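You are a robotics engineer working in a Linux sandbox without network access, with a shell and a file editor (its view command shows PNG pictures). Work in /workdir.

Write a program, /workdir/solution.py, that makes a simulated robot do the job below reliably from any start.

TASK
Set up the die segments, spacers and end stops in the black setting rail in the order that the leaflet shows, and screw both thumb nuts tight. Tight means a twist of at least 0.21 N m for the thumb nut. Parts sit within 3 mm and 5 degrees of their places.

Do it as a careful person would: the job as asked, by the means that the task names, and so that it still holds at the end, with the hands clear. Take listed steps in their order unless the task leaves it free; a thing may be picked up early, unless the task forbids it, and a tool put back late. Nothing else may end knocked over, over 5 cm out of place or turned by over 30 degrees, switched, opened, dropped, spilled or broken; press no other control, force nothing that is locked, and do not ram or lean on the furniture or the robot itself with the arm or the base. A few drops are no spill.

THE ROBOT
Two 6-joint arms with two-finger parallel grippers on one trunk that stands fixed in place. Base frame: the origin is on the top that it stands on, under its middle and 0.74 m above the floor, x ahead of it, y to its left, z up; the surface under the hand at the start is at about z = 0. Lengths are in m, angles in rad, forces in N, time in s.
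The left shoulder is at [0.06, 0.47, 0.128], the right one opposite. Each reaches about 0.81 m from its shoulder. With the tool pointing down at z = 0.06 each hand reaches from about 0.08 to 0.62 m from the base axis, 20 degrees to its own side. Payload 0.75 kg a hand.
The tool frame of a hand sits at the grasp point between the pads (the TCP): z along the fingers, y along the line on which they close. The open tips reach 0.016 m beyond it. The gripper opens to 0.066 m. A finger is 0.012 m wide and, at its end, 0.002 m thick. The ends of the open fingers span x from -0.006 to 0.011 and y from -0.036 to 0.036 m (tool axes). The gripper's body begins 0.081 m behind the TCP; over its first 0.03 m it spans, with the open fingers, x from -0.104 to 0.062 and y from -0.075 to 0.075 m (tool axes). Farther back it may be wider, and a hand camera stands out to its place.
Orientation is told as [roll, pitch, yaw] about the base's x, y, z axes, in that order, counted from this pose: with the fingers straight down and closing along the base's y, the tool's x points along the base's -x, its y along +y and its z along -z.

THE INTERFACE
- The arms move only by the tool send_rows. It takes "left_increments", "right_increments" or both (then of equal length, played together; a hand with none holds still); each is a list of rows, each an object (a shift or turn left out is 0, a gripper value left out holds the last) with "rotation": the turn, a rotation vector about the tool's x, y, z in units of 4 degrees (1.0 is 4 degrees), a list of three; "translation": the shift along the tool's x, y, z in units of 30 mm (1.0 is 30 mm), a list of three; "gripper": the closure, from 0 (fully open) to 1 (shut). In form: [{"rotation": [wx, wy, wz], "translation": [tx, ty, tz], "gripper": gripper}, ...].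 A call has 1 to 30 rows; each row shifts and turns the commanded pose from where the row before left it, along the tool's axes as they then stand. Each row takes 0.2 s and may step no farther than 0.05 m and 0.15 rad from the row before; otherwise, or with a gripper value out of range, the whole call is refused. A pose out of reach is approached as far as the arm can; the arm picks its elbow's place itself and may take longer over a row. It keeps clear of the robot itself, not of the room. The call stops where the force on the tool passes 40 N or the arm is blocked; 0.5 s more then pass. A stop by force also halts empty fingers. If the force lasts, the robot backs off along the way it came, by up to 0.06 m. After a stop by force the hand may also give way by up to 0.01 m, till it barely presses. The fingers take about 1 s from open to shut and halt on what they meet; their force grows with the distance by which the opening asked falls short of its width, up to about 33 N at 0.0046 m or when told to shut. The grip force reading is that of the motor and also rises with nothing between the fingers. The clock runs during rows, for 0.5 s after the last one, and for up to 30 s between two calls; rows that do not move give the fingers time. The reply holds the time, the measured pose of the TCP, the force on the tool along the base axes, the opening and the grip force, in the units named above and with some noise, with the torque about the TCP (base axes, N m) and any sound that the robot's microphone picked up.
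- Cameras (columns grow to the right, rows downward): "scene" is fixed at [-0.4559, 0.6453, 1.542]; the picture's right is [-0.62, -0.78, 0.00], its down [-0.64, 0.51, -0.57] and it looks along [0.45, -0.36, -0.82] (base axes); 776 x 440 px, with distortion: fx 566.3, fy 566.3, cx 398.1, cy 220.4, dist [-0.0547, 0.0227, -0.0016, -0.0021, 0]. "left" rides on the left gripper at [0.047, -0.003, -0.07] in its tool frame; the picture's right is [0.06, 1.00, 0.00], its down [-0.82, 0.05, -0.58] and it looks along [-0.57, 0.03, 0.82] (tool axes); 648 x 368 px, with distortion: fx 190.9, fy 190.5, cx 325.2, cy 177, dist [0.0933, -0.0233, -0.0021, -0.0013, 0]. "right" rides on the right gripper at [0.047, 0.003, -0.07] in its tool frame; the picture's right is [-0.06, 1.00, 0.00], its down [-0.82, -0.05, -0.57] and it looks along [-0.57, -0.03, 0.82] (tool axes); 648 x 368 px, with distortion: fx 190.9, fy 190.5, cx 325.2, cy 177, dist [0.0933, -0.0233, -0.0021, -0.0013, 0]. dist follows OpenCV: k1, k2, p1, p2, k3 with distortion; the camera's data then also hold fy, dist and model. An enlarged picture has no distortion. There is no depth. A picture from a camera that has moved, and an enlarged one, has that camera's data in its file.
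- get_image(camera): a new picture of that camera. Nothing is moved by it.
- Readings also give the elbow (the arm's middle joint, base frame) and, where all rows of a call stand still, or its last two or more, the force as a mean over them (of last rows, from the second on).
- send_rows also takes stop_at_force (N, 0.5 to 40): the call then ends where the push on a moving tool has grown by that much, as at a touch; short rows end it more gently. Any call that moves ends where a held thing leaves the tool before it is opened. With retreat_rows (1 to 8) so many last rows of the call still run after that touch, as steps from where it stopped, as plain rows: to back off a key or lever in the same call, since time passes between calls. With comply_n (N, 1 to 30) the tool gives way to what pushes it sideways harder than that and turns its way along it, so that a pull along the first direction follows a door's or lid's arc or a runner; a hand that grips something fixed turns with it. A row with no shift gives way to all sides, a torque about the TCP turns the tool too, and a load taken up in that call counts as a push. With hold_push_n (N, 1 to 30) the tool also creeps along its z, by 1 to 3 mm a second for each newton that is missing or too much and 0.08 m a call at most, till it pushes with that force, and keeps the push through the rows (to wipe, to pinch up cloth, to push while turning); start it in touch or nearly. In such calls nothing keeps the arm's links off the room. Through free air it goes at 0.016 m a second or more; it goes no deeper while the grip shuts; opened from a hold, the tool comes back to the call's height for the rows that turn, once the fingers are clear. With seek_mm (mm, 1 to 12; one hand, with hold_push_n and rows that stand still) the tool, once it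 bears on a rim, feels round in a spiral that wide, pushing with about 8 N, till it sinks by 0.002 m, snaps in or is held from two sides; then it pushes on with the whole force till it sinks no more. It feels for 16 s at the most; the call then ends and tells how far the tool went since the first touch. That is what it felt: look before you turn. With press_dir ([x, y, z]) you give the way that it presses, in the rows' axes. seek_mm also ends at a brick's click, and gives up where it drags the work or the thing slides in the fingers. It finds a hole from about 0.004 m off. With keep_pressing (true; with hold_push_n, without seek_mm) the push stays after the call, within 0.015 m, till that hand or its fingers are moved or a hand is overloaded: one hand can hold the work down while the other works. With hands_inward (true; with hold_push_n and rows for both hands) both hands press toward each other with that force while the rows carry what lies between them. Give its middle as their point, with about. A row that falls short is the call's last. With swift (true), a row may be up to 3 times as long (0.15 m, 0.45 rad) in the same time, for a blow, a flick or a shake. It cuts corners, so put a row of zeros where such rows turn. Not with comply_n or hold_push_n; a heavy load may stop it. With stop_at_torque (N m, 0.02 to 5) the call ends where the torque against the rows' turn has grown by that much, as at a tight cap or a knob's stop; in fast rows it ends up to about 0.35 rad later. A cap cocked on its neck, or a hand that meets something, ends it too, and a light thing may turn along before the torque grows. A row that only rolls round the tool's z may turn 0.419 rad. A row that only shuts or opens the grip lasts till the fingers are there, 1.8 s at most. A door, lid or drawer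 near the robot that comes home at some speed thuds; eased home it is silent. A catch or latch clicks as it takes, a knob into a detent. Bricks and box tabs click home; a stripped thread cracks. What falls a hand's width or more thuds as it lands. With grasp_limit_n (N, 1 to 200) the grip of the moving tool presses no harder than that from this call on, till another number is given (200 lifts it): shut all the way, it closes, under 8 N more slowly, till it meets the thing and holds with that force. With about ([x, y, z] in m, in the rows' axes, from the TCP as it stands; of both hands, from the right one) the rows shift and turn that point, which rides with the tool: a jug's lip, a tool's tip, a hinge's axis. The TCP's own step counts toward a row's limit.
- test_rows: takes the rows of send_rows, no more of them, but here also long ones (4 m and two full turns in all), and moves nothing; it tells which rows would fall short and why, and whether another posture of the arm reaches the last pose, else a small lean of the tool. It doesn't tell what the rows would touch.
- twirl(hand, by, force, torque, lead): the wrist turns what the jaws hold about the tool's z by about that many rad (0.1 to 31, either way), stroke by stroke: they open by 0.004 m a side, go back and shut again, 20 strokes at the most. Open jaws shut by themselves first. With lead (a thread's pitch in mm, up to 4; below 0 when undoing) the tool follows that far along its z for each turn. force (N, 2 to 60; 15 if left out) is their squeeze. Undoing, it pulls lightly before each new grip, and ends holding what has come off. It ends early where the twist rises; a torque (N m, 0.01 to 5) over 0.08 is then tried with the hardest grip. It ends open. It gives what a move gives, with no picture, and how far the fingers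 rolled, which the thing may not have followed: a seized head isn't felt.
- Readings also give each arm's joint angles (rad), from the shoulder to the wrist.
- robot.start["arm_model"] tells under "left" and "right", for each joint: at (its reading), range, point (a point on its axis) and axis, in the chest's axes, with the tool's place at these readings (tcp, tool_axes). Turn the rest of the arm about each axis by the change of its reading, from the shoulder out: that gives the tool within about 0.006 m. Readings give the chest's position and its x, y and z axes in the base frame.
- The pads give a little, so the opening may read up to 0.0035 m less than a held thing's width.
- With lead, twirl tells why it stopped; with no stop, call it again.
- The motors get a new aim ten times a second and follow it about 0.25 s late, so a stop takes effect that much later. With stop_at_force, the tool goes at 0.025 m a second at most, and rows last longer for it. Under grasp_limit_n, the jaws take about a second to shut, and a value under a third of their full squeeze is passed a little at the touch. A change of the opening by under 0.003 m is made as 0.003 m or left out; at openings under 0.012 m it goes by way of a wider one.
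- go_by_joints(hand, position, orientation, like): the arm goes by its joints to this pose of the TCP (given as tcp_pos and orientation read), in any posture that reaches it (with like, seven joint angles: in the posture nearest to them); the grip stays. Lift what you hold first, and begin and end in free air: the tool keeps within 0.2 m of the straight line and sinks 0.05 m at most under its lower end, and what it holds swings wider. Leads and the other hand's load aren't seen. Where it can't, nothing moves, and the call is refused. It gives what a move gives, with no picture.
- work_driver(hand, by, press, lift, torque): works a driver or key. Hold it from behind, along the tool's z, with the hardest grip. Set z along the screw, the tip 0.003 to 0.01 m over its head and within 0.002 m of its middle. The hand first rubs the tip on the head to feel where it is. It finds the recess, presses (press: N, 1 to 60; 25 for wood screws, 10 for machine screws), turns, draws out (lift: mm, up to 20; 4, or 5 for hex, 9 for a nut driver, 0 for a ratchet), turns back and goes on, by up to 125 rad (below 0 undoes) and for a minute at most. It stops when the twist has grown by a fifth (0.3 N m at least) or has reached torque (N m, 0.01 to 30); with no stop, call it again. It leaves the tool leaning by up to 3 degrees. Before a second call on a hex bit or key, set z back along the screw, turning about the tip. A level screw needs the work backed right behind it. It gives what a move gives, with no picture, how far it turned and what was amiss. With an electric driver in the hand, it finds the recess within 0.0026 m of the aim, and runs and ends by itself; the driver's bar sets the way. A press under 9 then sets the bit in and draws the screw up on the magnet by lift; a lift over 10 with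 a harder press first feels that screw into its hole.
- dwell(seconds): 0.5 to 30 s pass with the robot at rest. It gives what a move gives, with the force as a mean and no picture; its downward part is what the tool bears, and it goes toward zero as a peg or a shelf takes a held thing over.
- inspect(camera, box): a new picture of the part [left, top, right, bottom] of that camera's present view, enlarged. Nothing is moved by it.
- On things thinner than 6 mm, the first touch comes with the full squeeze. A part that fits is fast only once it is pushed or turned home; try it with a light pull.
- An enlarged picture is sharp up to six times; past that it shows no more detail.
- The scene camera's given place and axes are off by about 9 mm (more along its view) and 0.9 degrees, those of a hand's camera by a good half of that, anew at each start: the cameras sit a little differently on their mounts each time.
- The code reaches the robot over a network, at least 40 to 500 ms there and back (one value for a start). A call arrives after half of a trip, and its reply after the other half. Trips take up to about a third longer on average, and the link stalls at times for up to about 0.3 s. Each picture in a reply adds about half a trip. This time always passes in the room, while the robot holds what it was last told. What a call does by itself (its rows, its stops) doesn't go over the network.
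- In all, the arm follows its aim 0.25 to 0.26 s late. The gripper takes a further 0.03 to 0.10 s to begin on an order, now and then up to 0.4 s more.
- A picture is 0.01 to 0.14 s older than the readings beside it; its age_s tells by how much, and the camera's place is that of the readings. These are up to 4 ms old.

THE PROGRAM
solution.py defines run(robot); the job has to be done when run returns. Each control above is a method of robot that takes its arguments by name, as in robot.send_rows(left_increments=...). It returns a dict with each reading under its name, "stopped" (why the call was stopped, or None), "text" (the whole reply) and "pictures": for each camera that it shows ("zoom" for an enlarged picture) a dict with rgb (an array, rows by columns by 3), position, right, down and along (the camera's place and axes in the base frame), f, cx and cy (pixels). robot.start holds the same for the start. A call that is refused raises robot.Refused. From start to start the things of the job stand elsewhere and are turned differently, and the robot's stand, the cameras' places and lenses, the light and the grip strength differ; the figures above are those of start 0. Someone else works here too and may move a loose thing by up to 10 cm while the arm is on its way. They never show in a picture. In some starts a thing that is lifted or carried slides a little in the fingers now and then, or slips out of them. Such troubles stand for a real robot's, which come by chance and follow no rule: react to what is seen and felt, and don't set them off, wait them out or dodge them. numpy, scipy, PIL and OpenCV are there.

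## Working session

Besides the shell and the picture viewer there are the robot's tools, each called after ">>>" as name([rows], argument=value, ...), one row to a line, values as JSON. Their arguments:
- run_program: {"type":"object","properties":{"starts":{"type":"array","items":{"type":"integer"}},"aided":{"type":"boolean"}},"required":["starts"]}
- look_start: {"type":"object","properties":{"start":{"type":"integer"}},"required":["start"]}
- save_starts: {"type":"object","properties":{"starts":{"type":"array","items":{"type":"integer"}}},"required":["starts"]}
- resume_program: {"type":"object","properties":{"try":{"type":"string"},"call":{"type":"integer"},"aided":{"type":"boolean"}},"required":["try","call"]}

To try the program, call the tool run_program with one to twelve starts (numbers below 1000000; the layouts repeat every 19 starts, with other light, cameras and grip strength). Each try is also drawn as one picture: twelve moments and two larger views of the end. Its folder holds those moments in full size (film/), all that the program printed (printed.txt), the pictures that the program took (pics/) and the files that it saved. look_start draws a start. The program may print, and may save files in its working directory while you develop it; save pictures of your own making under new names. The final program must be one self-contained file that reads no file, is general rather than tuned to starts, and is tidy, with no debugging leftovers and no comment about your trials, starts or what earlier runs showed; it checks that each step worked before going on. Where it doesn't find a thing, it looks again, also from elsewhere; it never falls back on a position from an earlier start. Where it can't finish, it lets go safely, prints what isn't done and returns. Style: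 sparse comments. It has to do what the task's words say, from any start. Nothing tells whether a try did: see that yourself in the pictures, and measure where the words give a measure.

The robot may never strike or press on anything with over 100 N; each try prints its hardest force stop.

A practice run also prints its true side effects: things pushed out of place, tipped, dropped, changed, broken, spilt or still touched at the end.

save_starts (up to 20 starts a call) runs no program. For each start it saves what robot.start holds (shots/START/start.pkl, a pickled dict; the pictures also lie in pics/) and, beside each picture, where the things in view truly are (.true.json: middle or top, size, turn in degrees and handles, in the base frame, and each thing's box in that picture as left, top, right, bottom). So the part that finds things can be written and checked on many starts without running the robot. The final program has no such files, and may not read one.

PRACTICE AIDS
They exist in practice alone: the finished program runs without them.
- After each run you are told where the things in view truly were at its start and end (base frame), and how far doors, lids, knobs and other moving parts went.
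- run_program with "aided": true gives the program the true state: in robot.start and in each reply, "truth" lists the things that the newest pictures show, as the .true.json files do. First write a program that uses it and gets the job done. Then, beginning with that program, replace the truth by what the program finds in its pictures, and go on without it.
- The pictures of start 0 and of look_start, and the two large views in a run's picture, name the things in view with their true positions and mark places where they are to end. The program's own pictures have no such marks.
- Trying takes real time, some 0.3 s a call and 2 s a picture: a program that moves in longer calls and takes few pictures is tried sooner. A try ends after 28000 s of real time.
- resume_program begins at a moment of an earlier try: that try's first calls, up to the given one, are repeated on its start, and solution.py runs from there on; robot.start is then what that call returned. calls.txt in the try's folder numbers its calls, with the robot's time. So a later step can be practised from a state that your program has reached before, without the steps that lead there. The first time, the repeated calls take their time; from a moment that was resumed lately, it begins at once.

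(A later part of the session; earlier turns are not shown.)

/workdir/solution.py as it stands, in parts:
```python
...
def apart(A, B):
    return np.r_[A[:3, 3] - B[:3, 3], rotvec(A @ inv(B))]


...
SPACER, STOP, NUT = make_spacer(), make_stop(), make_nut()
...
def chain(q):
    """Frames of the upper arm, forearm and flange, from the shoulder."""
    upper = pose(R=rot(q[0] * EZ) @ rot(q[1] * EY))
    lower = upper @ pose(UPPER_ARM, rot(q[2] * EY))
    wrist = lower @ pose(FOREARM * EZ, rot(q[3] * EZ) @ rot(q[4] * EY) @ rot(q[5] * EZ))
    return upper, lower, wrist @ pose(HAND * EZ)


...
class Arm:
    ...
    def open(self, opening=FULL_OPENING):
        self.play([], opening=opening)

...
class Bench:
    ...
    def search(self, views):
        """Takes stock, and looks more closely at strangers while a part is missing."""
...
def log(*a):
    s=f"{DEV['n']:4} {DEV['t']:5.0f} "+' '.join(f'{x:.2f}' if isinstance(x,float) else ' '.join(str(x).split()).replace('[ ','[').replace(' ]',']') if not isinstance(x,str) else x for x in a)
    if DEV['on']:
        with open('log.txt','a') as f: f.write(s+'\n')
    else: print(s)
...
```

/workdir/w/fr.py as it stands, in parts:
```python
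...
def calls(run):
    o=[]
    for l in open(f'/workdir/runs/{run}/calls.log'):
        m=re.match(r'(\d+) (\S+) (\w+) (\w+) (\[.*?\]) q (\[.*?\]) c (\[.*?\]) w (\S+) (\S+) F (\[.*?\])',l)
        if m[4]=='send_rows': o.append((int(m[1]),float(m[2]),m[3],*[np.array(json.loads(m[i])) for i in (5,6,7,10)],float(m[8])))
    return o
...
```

```bash
cd /workdir && python3 - <<'E'
import re,glob,numpy as np
np.set_printoptions(suppress=True,precision=1,linewidth=200)
import solution as s
def rows(run):
    for l in open(f'runs/{run}/calls.log'):
        w=l.split()
        if w[3]!='send_rows': continue
        v=[np.array(eval(x)) for x in re.findall(r'\[[^\]]*\]',l)]
        yield int(w[0]),w[2],v[1],v[2]
def show(run,side,cuts):
    R=[r for r in rows(run) if r[1]==side]
    for a,b in zip(cuts,cuts[1:]):
        D=np.array([s.apart(s.chain(c)[2],s.chain(q)[2])/[1,1,1,s.DEG,s.DEG,s.DEG] for n,_,q,c in R if a<=n<b])
        if len(D): print(run,side,a,b,len(D),'median cmd-read',np.median(D,0),'last',D[-1])
show('037_start38','left',[0,200,376,479])
show('037_start38','right',[0,376,479])
for run in sorted(glob.glob('runs/03[57]*')):
    L=open(run+'/log.txt').read().split('\n')
    print(run,[(l.split()[0],re.search(r'\((\w+) hand',l)[1]) for l in L if ' STOP ' in l and ' hand)' in l])
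E
sed -n '376p;479,485p' runs/037_start38/calls.txt | cut -c1-400
```

```text
037_start38 left 0 200 124 median cmd-read [-0.6 -0.1  0.1  0.2  0.1 -0. ] last [ 5.  -1.8  6.8  1.5 -0.4 -1.2]
037_start38 left 200 376 71 median cmd-read [ 0.1  0.7 -0.4  0.1 -0.  -1. ] last [ 5.3 -1.7  4.7  1.6 -0.3 -1.2]
037_start38 left 376 479 33 median cmd-read [-5.2  3.1 -4.9  0.2  0.5 -1.2] last [-4.5  3.   0.5 -0.2  0.1 -1.1]
037_start38 right 0 376 92 median cmd-read [-2.4 -0.5  0.5  0.3  0.3  0.1] last [-2.8 -2.3 -3.6  0.2  1.   0. ]
037_start38 right 376 479 29 median cmd-read [-0.4 -0.8  4.8  0.2  0.1  0. ] last [-2.3  2.7 12.7 -2.2 -0.6 -0.2]
runs/035_start20 [('141', 'left'), ('244', 'left'), ('295', 'left'), ('484', 'left'), ('500', 'left'), ('900', 'left'), ('1332', 'right')]
runs/035_start21 [('170', 'left'), ('560', 'right'), ('563', 'right'), ('566', 'right'), ('569', 'right'), ('931', 'right')]
runs/035_start25 [('153', 'left'), ('963', 'right')]
runs/035_start27 [('190', 'left'), ('746', 'right')]
runs/035_start28 [('236', 'left'), ('968', 'right')]
runs/035_start30 [('190', 'left'), ('1014', 'right')]
runs/037_start130 [('376', 'left'), ('943', 'right')]
runs/037_start34 [('174', 'left'), ('631', 'right')]
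runs/037_start36 [('148', 'left'), ('584', 'right')]
runs/037_start38 [('167', 'left'), ('376', 'right'), ('484', 'left'), ('485', 'left'), ('486', 'left'), ('487', 'left'), ('488', 'left'), ('489', 'left'), ('490', 'left'), ('491', 'left'), ('492', 'left'), ('493', 'left'), ('494', 'left'), ('495', 'left'), ('496', 'left'), ('497', 'left'), ('498', 'left'), ('499', 'left'), ('500', 'left'), ('501', 'left')]
runs/037_start39 [('153', 'left'), ('618', 'right')]
runs/037_start48 [('248', 'left'), ('714', 'right')]
runs/037_start50 [('231', 'left'), ('683', 'right'), ('777', 'right')]
runs/037_start61 [('210', 'left'), ('810', 'right')]
376 619.8 s send_rows
479 814.9 s send_rows
480 817.0 s send_rows
481 817.2 s inspect
482 820.3 s send_rows
483 823.4 s send_rows
484 825.9 s send_rows
485 827.6 s send_rows
```

```bash
cd /workdir && cat w/src/h_plan.py
```

```text
# ---------------------------------------------------------------- grips and regrips

PAD_DEPTH, NUT_OFFSET, CARRY_HEIGHT, FAR, REGRIP_COST = 8.0, 2.0, 112.0, 30.0, 2.5


@lru_cache(maxsize=None)
def hand_cloud(opening):
    """Points round the hand, with more margin the farther they lie from the fingertips."""
    levels = ((16, -5, 5, 0, 2), (8, -8, 7, 1, 5), (0, -11, 8, 2, 8), (-12, -16, 11, 3, 14),
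              (-25, -20, 13, 4, 21), (-40, -27, 20, 6, 34), (-58, -33, 23, 8, 36))
    points = [lattice(spread(x0, x1, 14), s * (opening / 2 + spread(y0, y1, 14)), [z])
              for z, x0, x1, y0, y1 in levels for s in (1, -1)]
    points += [lattice(spread(-42, 42, 28), spread(-80, 80, 27), [-76]), lattice([-42, 42], [-80, 80], [-125]),
               lattice([40, 68], [-25, 0, 25], [-58, -100]), lattice([-110, -75], [-40, 0, 40], [-100, -160]),
               circle(48, -185, 8), circle(48, -245, 8)]
    return np.concatenate(points)


def placed(poses, points):
    return points @ poses[..., :3, :3].swapaxes(-1, -2) + poses[..., None, :3, 3]


def clearances(points, bodies, far=FAR):
    """Each point's distance from the bodies, if less than far."""
    flat = points.reshape(-1, 3)
    gaps, low, high = np.full(len(flat), far), flat.min(0), flat.max(0)
    for body in bodies:
        box = at(body.T, lattice(*body.shape.bounds.T))
        if (box.min(0) - far < high).all() and (box.max(0) + far > low).all():
            near = ((flat > box.min(0) - far) & (flat < box.max(0) + far)).all(1)
            gaps[near] = np.minimum(gaps[near], body.distance(flat[near]))
    return gaps.reshape(points.shape[:-1])


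def way_out(tools):
    """The direction between the fingers that is nearest to straight up."""
    return unit(EZ - tools[..., :3, 1] * tools[..., 2:3, 1])


def backed_off(tools, distance):
    moved = tools.copy()
    moved[..., :3, 3] += np.asarray(distance)[..., None] * way_out(tools)
    return moved


def grip_width(shape, grips):
    """How wide a part is between the pads."""
    x, y, z = np.moveaxis(placed(np.linalg.inv(grips), shape.skin[0]), -1, 0)
    y = y * ((np.abs(x) < 5) & (np.abs(z) < 16))
    return np.round(np.ptp(y, axis=-1))


def symmetries(shape):
    return np.array([pose(R=turn(z=yaw * DEG)) for yaw in range(0, 360, 30 if shape is NUT else 180)])


@lru_cache(maxsize=None)
def grips_for(shape):
    """Tool poses in a part's frame: closing across its sides or ends, or from its top to its foot."""
    height, rise, aside = {NUT: (9.5, 4.5, 3), SPACER: (27, 4, 5), STOP: (30, 10, 4)}.get(shape, (31, 15, 4))
    pads, period = [], 360 / len(symmetries(shape))
    for yaw, tilt in lattice(np.arange(0, period, 90), np.arange(0, 360, 10)) * DEG:
        pad = pose((aside * np.sin(tilt), 0, height + rise * np.cos(tilt)), turn(y=tilt) @ DOWN)
        pads.append(pose(R=turn(z=yaw)) @ pad @ pose(NUT_OFFSET * (shape is NUT) * EX))
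    for flip, yaw in lattice([-90, 90], np.arange(0, period, 15)) * DEG if shape is not STOP else ():
        pads.append(pose(shape.middle, turn(x=flip, z=yaw)))
    return np.concatenate(symmetries(shape)[:, None] @ pads) @ pose(-PAD_DEPTH * EZ)


@lru_cache(maxsize=None)
def cramped_grips(shape):
    """Shallow, off-centre and leaning grips, each with its seat once shut, the plain grip behind it and its cost."""
    variants = []
    for x, z, lean in lattice([-20, -10, 0, 10, 20], [0, -5], [-20, -10, 0, 10, 20]):
        askew = nudge(np.eye(4), np.r_[0, 0, 0, lean * DEG * EX], 10 * EZ)
        seats = grips_for(shape) @ pose((x, 0, z))
        for i in np.flatnonzero(shape.distance(placed(seats, 11 * EZ[None])[:, 0]) < 0):
            variants.append((seats[i] @ askew, seats[i], i, 0.004 * x ** 2 - 0.1 * z + 0.05 * abs(lean)))
    return [np.array(column) for column in zip(*variants)]


def peaks(obstacles):
    """The tops of the studs and parts, which are slim enough to get between the points round the hand."""
    corners = [at(body.T, lattice(*body.shape.bounds.T)) for body in obstacles if body.shape in PARTS]
    points = np.vstack([lattice([-STUD_X, STUD_X], [0], [STUD_TOP]), *corners])
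    return points[points[:, 2] > 35]


def tool_costs(arm, tools, widths, obstacles, lift=32.0):
    """The cost of each tool pose, with the fingers round something of the given width."""
    lean = np.arccos(np.clip(-tools[..., 2, 2], -1, 1))
    cost = np.where((lean < 62 * DEG) & (np.abs(tools[..., 2, 1]) < 0.8), 0.6 * lean + lean ** 2, np.inf)
    for distance in (0, lift):
        alive = np.isfinite(cost)
        if alive.any():
            cost[alive] += arm.strain(backed_off(tools[alive], distance)) / 2
    for width in np.unique(widths):
        alive = np.isfinite(cost) & (widths == width)
        if alive.any():
            points = placed(tools[alive], hand_cloud(width + 8))
            points = np.concatenate([points, points[:, :24] + 16 * way_out(tools[alive])[:, None]], 1)
            jutting = placed(np.linalg.inv(tools[alive]), peaks(obstacles))
            gap = np.c_[clearances(points, obstacles), points[..., 2], clearances(jutting, [Body(HAND_BOUNDS)])].min(1)
            cost[alive] += np.where(gap > 0.5, 4 / np.clip(gap, 0.5, 12), np.inf)
    return cost


def grip_costs(arm, shape, places, grips, obstacles, lift=32.0):
    """The cost of each grip on a part at each place; grips from top to foot are a last resort."""
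    costs = tool_costs(arm, places[:, None] @ grips, grip_width(shape, grips), obstacles, lift)
    return costs + 5 * np.abs(grips[:, 2, 1]).round()


def drags(arm, part, obstacles):
    """Tool poses and ways for dragging a part with the fingertips on its top, the best first."""
    skin = at(part.T, part.shape.skin[0])
    turns = lattice([-20, 0, 20], [-20, 0, 20], np.arange(0, 360, 30)) * DEG
    tools = np.array([pose(R=turn(*angles) @ DOWN) for angles in turns]) @ pose(-16 * EZ)
    aims = part.middle + np.array([(0, 0, 0)] + circle(12, 0, 4) + circle(28, 0, 8))
    tops = np.unique((skin[:, 2] - 0.2 * norm((skin - aims[:, None])[..., :2])).argmax(1))
    tops = skin[tops] * (0.8, 0.8, 1) + part.middle * (0.2, 0.2, 0)
    options = []
    for way in np.array(circle(45, 0) + circle(20, 0)):
        gaps = clearances(skin + np.outer([0, 0.3, 0.6, 1], way)[:, None], obstacles, 50.0)
        gain = gaps[-1].mean() - gaps[0].mean() + 2 * min((gaps - np.minimum(gaps[0], 0)).min(), 0)
        for top in tops if gain > -8 else ():
            costs = sum(tool_costs(arm, pose(top + share * way) @ tools, 0, obstacles) for share in (0, 0.5, 1))
            costs += 0.05 * norm((top - part.middle)[:2]) - gain + max(abs(top[0] + way[0]) + 45 - TABLE[1, 0], 0)
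            options += [(costs[i], pose(top) @ tools[i], way) for i in np.argsort(costs)[:2]]
    return [option[1:] for option in sorted(options, key=lambda option: option[0]) if np.isfinite(option[0])]


def free_spots(arms, obstacles):
    """Some roomy spots on the table, most of them where both arms reach."""
    between = (arms[0].base + arms[1].base) / 2 * (1, 1, 0)
    spots = lattice(np.arange(-420, 421, 12.0), np.arange(between[1] + 50, 130, 12.0), [0])
    room = clearances(spots + 5 * EZ, obstacles, 75.0)
    chosen = []
    for anchor in ((0, 120), (0, 170), (60, 130), (-60, 130), (170, 150), (-170, 150), (280, 150), (-280, 150)):
        worth = np.where(room > 38, room - 0.25 * norm(spots - between - (*anchor, 0)), -np.inf)
        if np.isfinite(worth.max()):
            chosen.append(spots[worth.argmax()])
            room[norm(spots - chosen[-1]) < 40] = 0
    return chosen


def resting_places(shape, spot):
    places = []
    for rest, yaw in itertools.product(rests(shape), np.arange(0, 360, 20) * DEG):
        if rest[2, 2] > -0.9 and not (shape is NUT and rest[2, 2] > 0.9 and yaw):
            T = pose(spot, turn(z=yaw) @ rest) @ pose(-shape.middle)
            places.append(pose(-at(T, np.concatenate(shape.corners))[:, 2].min() * EZ) @ T)
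    return np.array(places)


class Route:
    """Plans how a part gets home: with one grip if it is due, or by way of spots on the table."""

    def __init__(self, arms, shape, home, obstacles, due=True):
        self.arms, self.shape, self.obstacles, self.due = arms, shape, obstacles, due
        self.grips, self.turns = grips_for(shape), symmetries(shape)
        self.homes = home @ self.turns

    def costs(self, arm, places, grips):
        return grip_costs(arm, self.shape, places, grips, self.obstacles)

    def pooled_costs(self, arm, places):
        """For each place and grip, the least cost among the grips that the part's symmetry makes alike."""
        costs = self.costs(arm, places, self.grips).reshape(len(places), len(self.turns), -1)
        return np.tile(costs.min(1), len(self.turns))

    def home_costs(self, arm, grips):
        lean = np.arccos(np.clip(-grips[:, 2, 2], -1, 1))
        fitting = lean < 9 * DEG if self.shape is NUT else np.abs(grips[:, 1, 1]) > 0.9
        cost = grip_costs(arm, self.shape, self.homes, grips, self.obstacles, 32 if self.shape is NUT else 85)
        return np.where(fitting, cost + 2 * lean ** 2, np.inf)

    @cached_property
    def stages(self):
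        """Places on the table, spot by spot, and the cost of getting home from each."""
        spots = [resting_places(self.shape, spot) for spot in free_spots(self.arms, self.obstacles)]
        if not spots:
            raise Failed("there is no room on the table")
        costs = np.hstack([np.vstack([self.pooled_costs(arm, places) for places in spots]) for arm in self.arms])
        onward = np.concatenate([self.home_costs(arm, self.grips).min(0) for arm in self.arms])
        for _ in range(3):
            remaining = REGRIP_COST + (costs + onward).min(1)
            onward = np.minimum(onward, (costs + remaining[:, None]).min(0))
        return spots, remaining, onward.reshape(2, -1)

    def pickings(self, T):
        """Arms, grips and seats for the part at T, the best first."""
        here = np.array([self.costs(arm, T[None], self.grips)[0] for arm in self.arms])
        direct = here + [self.home_costs(arm, self.grips).min(0) for arm in self.arms]
        yield from self._ranked(direct, self.grips, self.grips, (REGRIP_COST + 3) * self.due)
        yield from self._ranked(here + self.stages[2], self.grips, self.grips)

    def cramped_pickings(self, T):
        grips, seats, plain, extra = cramped_grips(self.shape)
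        here = np.array([self.costs(arm, T[None], grips)[0] for arm in self.arms])
        return self._ranked(here + extra + 0.3 * self.stages[2][:, plain], grips, seats)

    def _ranked(self, costs, grips, seats, limit=np.inf):
        for side, index in zip(*np.unravel_index(np.argsort(costs, None), costs.shape)):
            if costs[side, index] < limit:
                DEV['pick'] = (self.arms[side].side, 'cost', costs[side, index], 'grip z', grips[index][:3, 2], 'y', grips[index][:3, 1], *(['CRAMPED', at(grips[index], 11 * EZ)] if grips is not seats else []))  #D
                yield self.arms[side], grips[index], seats[index]

    def destination(self, arm):
        """Where the part in the arm's hand is best taken, and whether that is home."""
        grip = inv(arm.held.T)[None]
        direct = np.where(self.due, self.home_costs(arm, grip)[:, 0], np.inf)
        if direct.min() > REGRIP_COST + 2:
            spots, remaining, _ = self.stages
            staged = np.vstack([self.costs(arm, places, self.turns @ grip) for places in spots])
            staged += np.minimum(remaining, 99)[:, None]
            log('  destination', direct.min(), staged.min())  #D
            if staged.min() < direct.min():
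                return np.concatenate(np.concatenate(spots)[:, None] @ self.turns)[staged.argmin()], False
        if not np.isfinite(direct.min()):
            raise Failed(f"the {self.shape.name} cannot be put anywhere")
        return self.homes[direct.argmin()], True
```

```bash
cd /workdir && cat > solution.py <<'E'
def run(robot):
    print(robot.start['text'][:900])
    print(robot.start['arm_model']['left']['range'] if 'arm_model' in robot.start else None)
    r=robot.test_rows(left_increments=[{"translation":[0,0,-1]}]*3); print(r['text'])
    r=robot.dwell(seconds=2); print(r['text'][:500])
    for k in range(4):
        r=robot.send_rows(left_increments=[{"translation":[0,0,-0.2]}]*3); print(r['stopped'],r['left_tcp_pos'],r['left_joint angles'],r['left_wrist_force'])
E
```

```text
(no output)
```

>>> resume_program(try="037_start38", call=480, aided=true)

```text
start 38: the program ran to its end; ended at 825 s after 6 calls; force stops 0; side effects: ds blue40 is still touched; picture: runs/038_start38/film.png
truly, at the start (base frame, m): end stop middle [0.318, 0.412, 0.047], turned -90.0 degrees; long yellow die segment middle [0.273, -0.101, 0.031], turned 38.0 degrees; short yellow die segment middle [0.317, 0.349, 0.044], turned -90.0 degrees; middle yellow die segment middle [0.265, 0.246, 0.031], turned 120.0 degrees; spacer block middle [0.264, 0.383, 0.022], turned -1.0 degrees; middle blue die segment middle [0.352, -0.242, 0.027], turned 26.0 degrees; long blue die segment middle [0.285, 0.074, 0.031], turned -58.0 degrees; short blue die segment middle [0.403, 0.371, 0.044], turned -90.0 degrees; spacer block middle [0.462, -0.305, 0.022], turned 9.0 degrees; short green die segment middle [0.317, -0.408, 0.044], turned -90.0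 degrees; middle green die segment middle [0.205, -0.038, 0.031], turned 46.0 degrees; long green die segment middle [0.446, -0.114, 0.013], turned -112.0 degrees; end stop middle [0.318, -0.472, 0.047], turned -90.0 degrees; thumb nut middle [0.133, 0.124, 0.009], turned -127.0 degrees; thumb nut middle [0.514, -0.209, 0.009], turned -59.0 degrees; longest blue die segment middle [0.403, -0.337, 0.044], turned -90.0 degrees
truly, at the end (base frame, m): end stop middle [0.36, 0.13, 0.047], turned -90.0 degrees; long yellow die segment middle [0.36, 0.092, 0.044], turned -90.0 degrees; short yellow die segment middle [0.36, 0.065, 0.044], turned -90.0 degrees; middle yellow die segment middle [0.36, 0.043, 0.044], turned 90.0 degrees; spacer block middle [0.36, 0.02, 0.035], turned 90.0 degrees; middle blue die segment middle [0.36, -0.003, 0.044], turned -90.0 degrees; long blue die segment middle [0.213, -0.283, 0.145], turned 92.0 degrees; short blue die segment middle [0.403, 0.371, 0.044], turned -90.0 degrees; spacer block middle [0.462, -0.305, 0.022], turned 9.0 degrees; short green die segment middle [0.317, -0.408, 0.044], turned -90.0 degrees; long green die segment middle [0.446, -0.114, 0.013], turned -112.0 degrees; end stop middle [0.318, -0.472, 0.047], turned -90.0 degrees; thumb nut middle [0.36, 0.13, 0.083], turned 157.0 degrees; thumb nut middle [0.514, -0.209, 0.009], turned -59.0 degrees; longest blue die segment middle [0.403, -0.337, 0.044], turned -90.0 degrees; longest green die segment middle [0.403, -0.46, 0.044], turned -90.0 degrees
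time: 817.0
left_tcp_pos: [0.2141, -0.2749, 0.1527]
left_orientation: [0.007, -1.045, -1.552]
left_wrist_force: [7.3, -30.4, 9.6]
left_moment: [0.26, 0.05, -0.1]
left_gripper_width: 0.0197
left_gripper_force: 27.1
left_joint angles: [1.316, 1.234, 0.0, 0.059, 0.265, 0.834, -0.302]
left_elbow: [0.136, 0.1769, 0.171]
right_tcp_pos: [0.3132, -0.5906, 0.2258]
right_orientation: [0.035, -0.014, 0.177]
right_wrist_force: [1.0, 0.2, 0.3]
right_moment: [0.05, 0.0, 0.0]
right_gripper_width: 0.066
right_gripper_force: 0.1
right_joint angles: [-0.471, -0.253, 0.0, 1.85, 0.037, 1.555, -0.648]
right_elbow: [0.045, -0.462, 0.4331]
left joints allow a turn about the tool's z of: [2.443, -3.665]
chest position: [0.0, -0.0001, 0.128]
chest axes: [[1.0, 0.0, 0.0], [0.0, 1.0, 0.0], [0.0, 0.0, 1.0]]
[[-3.05433, 3.05433], [-1.81514, 1.22173], [0.0, 0.0], [0.03491, 3.10669], [-3.05433, 3.05433], [-1.8326, 2.19911], [-3.05433, 3.05433]]
every row is in reach
time: 819.9
left_tcp_pos: [0.2142, -0.275, 0.1528]
left_orientation: [0.007, -1.045, -1.552]
left_wrist_force: [7.4, -30.6, 10.3]
left_mean force: [7.16, -31.12, 9.46]
left_moment: [0.22, 0.04, -0.07]
left_gripper_width: 0.0197
left_gripper_force: 27.6
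left_joint angles: [1.316, 1.234, 0.0, 0.059, 0.265, 0.833, -0.3]
left_elbow: [0.136, 0.1769, 0.171]
right_tcp_pos: [0.3132, -0.5906, 0.2259]
right_orientation: [0.035, -0.014, 0.177]
right_wrist_force: [0.2, -0.7, -0.1]
right_mean force: [0.19, -
None [0.2142, -0.275, 0.1529] [1.316, 1.234, 0.0, 0.059, 0.265, 0.833, -0.3] [7.3, -31.2, 9.4]
None [0.2142, -0.275, 0.1529] [1.316, 1.234, 0.0, 0.059, 0.265, 0.833, -0.3] [6.7, -31.0, 8.7]
None [0.2142, -0.2751, 0.153] [1.316, 1.234, 0.0, 0.059, 0.265, 0.833, -0.3] [6.9, -31.2, 9.5]
None [0.2142, -0.2751, 0.153] [1.316, 1.234, 0.0, 0.059, 0.265, 0.831, -0.3] [6.5, -31.4, 10.4]
```

```bash
cd /workdir && cat > solution.py <<'E'
import numpy as np
def run(robot):
    def show(n,r): print(n,r['time'],r['stopped'],r['left_tcp_pos'],r['left_orientation'],r['left_joint angles'],r['left_wrist_force'],r['left_gripper_width'],r['left_gripper_force'])
    r=robot.go_by_joints(hand='left',position=[0.2,-0.15,0.2],orientation=[0,-1.0,-1.55],like=[1.3,0.5,0,1.3,0.2,0.8,-0.3]); show('go',r); print(r['text'][:120])
    P,O=[0.25,0.15,0.2],[0,0,-1.0]
    r=robot.go_by_joints(hand='left',position=P,orientation=O,like=r['left_joint angles']); show('go',r)
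    r=robot.go_by_joints(hand='left',position=P,orientation=O,like=r['left_joint angles']); show('go again',r)
    r=robot.send_rows(left_increments=[{"translation":[0,0,0]}]); show('null',r)
    for s in (1,-1,1,-1):
        a={"translation":[0.2*s,0.2*s,0.2*s]}; b={"translation":[-0.2*s,-0.2*s,-0.2*s]}
        r=robot.send_rows(left_increments=[a]*4+[b]*4+[{"rotation":[0,0,s]},{"rotation":[0,0,-s]},{"translation":[0,0,0]}]); show('wiggle',r)
    r=robot.go_by_joints(hand='left',position=r['left_tcp_pos'],orientation=r['left_orientation'],like=r['left_joint angles']); show('go here',r)
    print('\n'*3000)
E
```

```text
(no output)
```

>>> resume_program(try="037_start38", call=480, aided=true)

```text
start 38: the program crashed; ended at 821 s after 3 calls; force stops 1, the hardest at 40 N; side effects: ds blue40 is still touched; picture: runs/039_start38/film.png
truly, at the start (base frame, m): end stop middle [0.318, 0.412, 0.047], turned -90.0 degrees; long yellow die segment middle [0.273, -0.101, 0.031], turned 38.0 degrees; short yellow die segment middle [0.317, 0.349, 0.044], turned -90.0 degrees; middle yellow die segment middle [0.265, 0.246, 0.031], turned 120.0 degrees; spacer block middle [0.264, 0.383, 0.022], turned -1.0 degrees; middle blue die segment middle [0.352, -0.242, 0.027], turned 26.0 degrees; long blue die segment middle [0.285, 0.074, 0.031], turned -58.0 degrees; short blue die segment middle [0.403, 0.371, 0.044], turned -90.0 degrees; spacer block middle [0.462, -0.305, 0.022], turned 9.0 degrees; short green die segment middle [0.317, -0.408, 0.044], turned -90.0 degrees; middle green die segment middle [0.205, -0.038, 0.031], turned 46.0 degrees; long green die segment middle [0.446, -0.114, 0.013], turned -112.0 degrees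; end stop middle [0.318, -0.472, 0.047], turned -90.0 degrees; thumb nut middle [0.133, 0.124, 0.009], turned -127.0 degrees; thumb nut middle [0.514, -0.209, 0.009], turned -59.0 degrees; longest blue die segment middle [0.403, -0.337, 0.044], turned -90.0 degrees
truly, at the end (base frame, m): end stop middle [0.36, 0.13, 0.047], turned -90.0 degrees; long yellow die segment middle [0.36, 0.092, 0.044], turned -90.0 degrees; short yellow die segment middle [0.36, 0.065, 0.044], turned -90.0 degrees; middle yellow die segment middle [0.36, 0.043, 0.044], turned 90.0 degrees; spacer block middle [0.36, 0.02, 0.035], turned 90.0 degrees; middle blue die segment middle [0.36, -0.003, 0.044], turned -90.0 degrees; long blue die segment middle [0.223, -0.228, 0.11], turned 81.0 degrees; short blue die segment middle [0.403, 0.371, 0.044], turned -90.0 degrees; spacer block middle [0.462, -0.305, 0.022], turned 9.0 degrees; short green die segment middle [0.317, -0.408, 0.044], turned -90.0 degrees; middle green die segment middle [0.205, -0.038, 0.031], turned 46.0 degrees; long green die segment middle [0.446, -0.114, 0.013], turned -112.0 degrees; end stop middle [0.318, -0.472, 0.047], turned -90.0 degrees; thumb nut middle [0.36, 0.13, 0.083], turned 157.0 degrees; thumb nut middle [0.514, -0.209, 0.009], turned -59.0 degrees; longest blue die segment middle [0.403, -0.337, 0.044], turned -90.0 degrees
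go 818.7 None [0.2154, -0.2715, 0.1474] [0.011, -1.014, -1.547] [1.316, 1.234, 0.0, 0.059, 0.244, 0.862, -0.284] [7.2, -33.0, 9.0] 0.0197 27.0
time: 818.7
left_tcp_pos: [0.2154, -0.2715, 0.1474]
left_orientation: [0.011, -1.014, -1.547]
left_wrist_force: [7.2, -3
go 820.3 stopped (left hand): the force on the tool passed its limit at 40 N (the readings are from after the stop); the commanded pose is now the measured one [0.2422, -0.2108, 0.115] [-0.32, -0.754, -1.461] [1.171, 1.225, 0.0, 0.077, 0.539, 1.234, -0.436] [3.1, -14.0, 1.9] 0.0197 27.5
Traceback (most recent call last):
  File "solution.py", line 7, in run
    r=robot.go_by_joints(hand='left',position=P,orientation=O,like=r['left_joint angles']); show('go again',r)
Refused: it found no way there; nothing moved
```

```bash
cd /workdir && grep -v '^$' runs/039_start38/printed.txt
```

```text
go 818.7 None [0.2154, -0.2715, 0.1474] [0.011, -1.014, -1.547] [1.316, 1.234, 0.0, 0.059, 0.244, 0.862, -0.284] [7.2, -33.0, 9.0] 0.0197 27.0
time: 818.7
left_tcp_pos: [0.2154, -0.2715, 0.1474]
left_orientation: [0.011, -1.014, -1.547]
left_wrist_force: [7.2, -3
go 820.3 stopped (left hand): the force on the tool passed its limit at 40 N (the readings are from after the stop); the commanded pose is now the measured one [0.2422, -0.2108, 0.115] [-0.32, -0.754, -1.461] [1.171, 1.225, 0.0, 0.077, 0.539, 1.234, -0.436] [3.1, -14.0, 1.9] 0.0197 27.5
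Traceback (most recent call last):
  File "solution.py", line 7, in run
    r=robot.go_by_joints(hand='left',position=P,orientation=O,like=r['left_joint angles']); show('go again',r)
Refused: it found no way there; nothing moved
```

```bash
cd /workdir && cat > solution.py <<'E'
import numpy as np
def run(robot):
    def show(n,r): print(n,r['time'],r['stopped'],r['left_tcp_pos'],r['left_orientation'],r['left_joint angles'],r['left_wrist_force'],r['left_gripper_width'])
    r=robot.start
    P,O=[0.3,0.3,0.25],[0,0,-0.5]
    r=robot.go_by_joints(hand='left',position=P,orientation=O,like=r['left_joint angles']); show('go',r); print(r['text'][:80])
    r=robot.send_rows(left_increments=[{"translation":[0,0,0]}]); show('null',r)
    def wiggle():
        M=[]
        for s in (1,-1,1,-1):
            a={"translation":[0.2*s,0.2*s,0.2*s]}; b={"translation":[-0.2*s,-0.2*s,-0.2*s]}
            r=robot.send_rows(left_increments=[a]*4+[b]*4+[{"rotation":[0,0,s]},{"rotation":[0,0,-s]},{"translation":[0,0,0]}]); show('wiggle',r)
            M.append(r['left_tcp_pos']+r['left_orientation'])
        print('mean',np.mean(M,0).round(4)); return r
    r=wiggle()
    for k in range(2):
        print('asked',r['left_tcp_pos'],r['left_orientation'])
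        r=robot.go_by_joints(hand='left',position=r['left_tcp_pos'],orientation=r['left_orientation'],like=r['left_joint angles']); show('go here',r)
        r=wiggle()
    r=robot.go_by_joints(hand='left',position=P,orientation=O,like=r['left_joint angles']); show('go',r)
    wiggle()
    print('\n'*3000)
E
```

```text
(no output)
```

>>> run_program(starts=[0], aided=true)

```text
start 0: the program ran to its end; ended at 52 s after 21 calls; force stops 0; side effects: none; picture: runs/040_start0/film.png
truly, at the start (base frame, m): end stop middle [0.318, 0.412, 0.047], turned -90.0 degrees; long yellow die segment middle [0.273, -0.101, 0.031], turned 38.0 degrees; short yellow die segment middle [0.317, 0.349, 0.044], turned -90.0 degrees; middle yellow die segment middle [0.265, 0.246, 0.031], turned 120.0 degrees; spacer block middle [0.264, 0.383, 0.022], turned -1.0 degrees; middle blue die segment middle [0.352, -0.242, 0.027], turned 26.0 degrees; long blue die segment middle [0.285, 0.074, 0.031], turned -58.0 degrees; short blue die segment middle [0.403, 0.371, 0.044], turned -90.0 degrees; spacer block middle [0.462, -0.305, 0.022], turned 9.0 degrees; short green die segment middle [0.317, -0.408, 0.044], turned -90.0 degrees; middle green die segment middle [0.205, -0.038, 0.031], turned 46.0 degrees; long green die segment middle [0.446, -0.114, 0.013], turned -112.0 degrees; end stop middle [0.318, -0.472, 0.047], turned -90.0 degrees; thumb nut middle [0.133, 0.124, 0.009], turned -127.0 degrees; thumb nut middle [0.514, -0.209, 0.009], turned -59.0 degrees; longest blue die segment middle [0.403, -0.337, 0.044], turned -90.0 degrees
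truly, at the end (base frame, m): end stop middle [0.318, 0.412, 0.047], turned -90.0 degrees; long yellow die segment middle [0.273, -0.101, 0.031], turned 38.0 degrees; short yellow die segment middle [0.317, 0.349, 0.044], turned -90.0 degrees; middle yellow die segment middle [0.265, 0.246, 0.031], turned 120.0 degrees; spacer block middle [0.264, 0.383, 0.022], turned -1.0 degrees; middle blue die segment middle [0.352, -0.242, 0.027], turned 26.0 degrees; long blue die segment middle [0.285, 0.074, 0.031], turned -58.0 degrees; short blue die segment middle [0.403, 0.371, 0.044], turned -90.0 degrees; spacer block middle [0.462, -0.305, 0.022], turned 9.0 degrees; short green die segment middle [0.317, -0.408, 0.044], turned -90.0 degrees; middle green die segment middle [0.205, -0.038, 0.031], turned 46.0 degrees; long green die segment middle [0.446, -0.114, 0.013], turned -112.0 degrees; end stop middle [0.318, -0.472, 0.047], turned -90.0 degrees; thumb nut middle [0.133, 0.124, 0.009], turned -127.0 degrees; thumb nut middle [0.514, -0.209, 0.009], turned -59.0 degrees; longest yellow die segment middle [0.402, 0.302, 0.044], turned -90.0 degrees
```

```bash
cd /workdir && grep -v '^$' runs/040_start0/printed.txt
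```

```text
go 1.7 None [0.302, 0.2968, 0.2423] [0.005, 0.031, -0.496] [0.621, -0.183, 0.0, 1.726, 0.0, 1.63, 0.124] [5.4, -4.6, 3.9] 0.0659
time: 1.7
left_tcp_pos: [0.302, 0.2968, 0.2423]
left_orientation: [0.005, 0.031,
null 2.6 None [0.3018, 0.2972, 0.2421] [0.006, 0.031, -0.497] [0.621, -0.183, 0.0, 1.728, 0.0, 1.63, 0.124] [5.8, -5.0, 3.7] 0.0659
wiggle 5.5 None [0.2984, 0.3015, 0.2455] [0.002, 0.009, -0.503] [0.616, -0.215, 0.0, 1.747, -0.002, 1.62, 0.112] [-4.4, 3.9, -4.8] 0.0659
wiggle 8.4 None [0.3019, 0.2978, 0.242] [0.005, 0.028, -0.499] [0.62, -0.187, 0.0, 1.731, -0.002, 1.625, 0.12] [2.5, -2.5, 0.9] 0.0659
wiggle 11.4 None [0.299, 0.3012, 0.2461] [0.002, 0.012, -0.505] [0.614, -0.211, 0.0, 1.742, -0.002, 1.623, 0.11] [-5.0, 3.6, -5.0] 0.0659
wiggle 14.3 None [0.3021, 0.2983, 0.2418] [0.005, 0.031, -0.496] [0.618, -0.185, 0.0, 1.731, 0.0, 1.628, 0.12] [6.5, -5.3, 4.4] 0.0659
mean [ 0.3004  0.2997  0.2438  0.0035  0.02   -0.5008]
asked [0.3021, 0.2983, 0.2418] [0.005, 0.031, -0.496]
go here 15.2 None [0.3021, 0.2984, 0.2417] [0.005, 0.031, -0.496] [0.616, -0.185, 0.0, 1.731, 0.0, 1.628, 0.12] [0.5, -0.4, 2.0] 0.0659
wiggle 18.1 None [0.3012, 0.2996, 0.238] [0.007, 0.04, -0.499] [0.616, -0.183, 0.0, 1.742, -0.002, 1.625, 0.117] [-4.0, 3.3, -3.7] 0.0659
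wiggle 21.0 None [0.3038, 0.2966, 0.2334] [0.01, 0.06, -0.494] [0.62, -0.159, 0.0, 1.733, -0.002, 1.63, 0.126] [6.4, -5.0, 3.1] 0.0659
wiggle 23.9 None [0.3011, 0.3001, 0.2378] [0.007, 0.036, -0.499] [0.616, -0.188, 0.0, 1.747, -0.003, 1.62, 0.117] [-4.6, 3.6, -4.2] 0.0659
wiggle 26.8 None [0.3039, 0.2965, 0.2335] [0.008, 0.059, -0.492] [0.618, -0.159, 0.0, 1.731, 0.0, 1.628, 0.126] [6.7, -5.3, 3.3] 0.0659
mean [ 0.3025  0.2982  0.2357  0.008   0.0488 -0.496 ]
asked [0.3039, 0.2965, 0.2335] [0.008, 0.059, -0.492]
go here 27.8 None [0.3039, 0.2967, 0.2335] [0.008, 0.059, -0.492] [0.618, -0.159, 0.0, 1.731, 0.0, 1.628, 0.126] [0.0, -0.3, 2.7] 0.0659
wiggle 30.7 None [0.3025, 0.2978, 0.229] [0.009, 0.069, -0.494] [0.618, -0.159, 0.0, 1.747, 0.0, 1.623, 0.122] [-6.3, 4.5, -5.2] 0.0659
wiggle 33.6 None [0.3058, 0.2944, 0.2249] [0.012, 0.089, -0.485] [0.62, -0.131, 0.0, 1.733, 0.0, 1.63, 0.133] [6.7, -5.4, 3.1] 0.0659
wiggle 36.5 None [0.3024, 0.298, 0.2294] [0.009, 0.068, -0.492] [0.618, -0.161, 0.0, 1.749, 0.0, 1.621, 0.124] [-5.1, 3.9, -3.7] 0.0659
wiggle 39.4 None [0.3054, 0.2945, 0.2252] [0.012, 0.087, -0.491] [0.621, -0.131, 0.0, 1.733, 0.0, 1.63, 0.129] [3.8, -3.6, 1.0] 0.0659
mean [ 0.304   0.2962  0.2271  0.0105  0.0782 -0.4905]
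go 40.4 None [0.3019, 0.2984, 0.2401] [0.004, 0.036, -0.501] [0.616, -0.183, 0.0, 1.733, 0.002, 1.628, 0.115] [4.6, -4.4, 2.4] 0.0659
wiggle 43.3 None [0.2987, 0.3017, 0.2463] [0.0, 0.011, -0.505] [0.613, -0.213, 0.0, 1.744, 0.002, 1.623, 0.108] [-5.1, 3.7, -5.1] 0.0659
wiggle 46.2 None [0.3023, 0.2984, 0.2421] [0.002, 0.03, -0.494] [0.614, -0.185, 0.0, 1.73, 0.002, 1.628, 0.12] [6.7, -5.0, 3.6] 0.0659
wiggle 49.1 None [0.2988, 0.3015, 0.2459] [-0.002, 0.009, -0.499] [0.613, -0.215, 0.0, 1.747, 0.002, 1.62, 0.113] [-5.0, 4.6, -4.7] 0.0659
wiggle 52.0 None [0.3024, 0.2977, 0.2418] [0.002, 0.03, -0.497] [0.616, -0.185, 0.0, 1.731, 0.002, 1.627, 0.119] [4.4, -4.3, 1.6] 0.0659
mean [ 0.3006  0.2998  0.244   0.0005  0.02   -0.4988]
```

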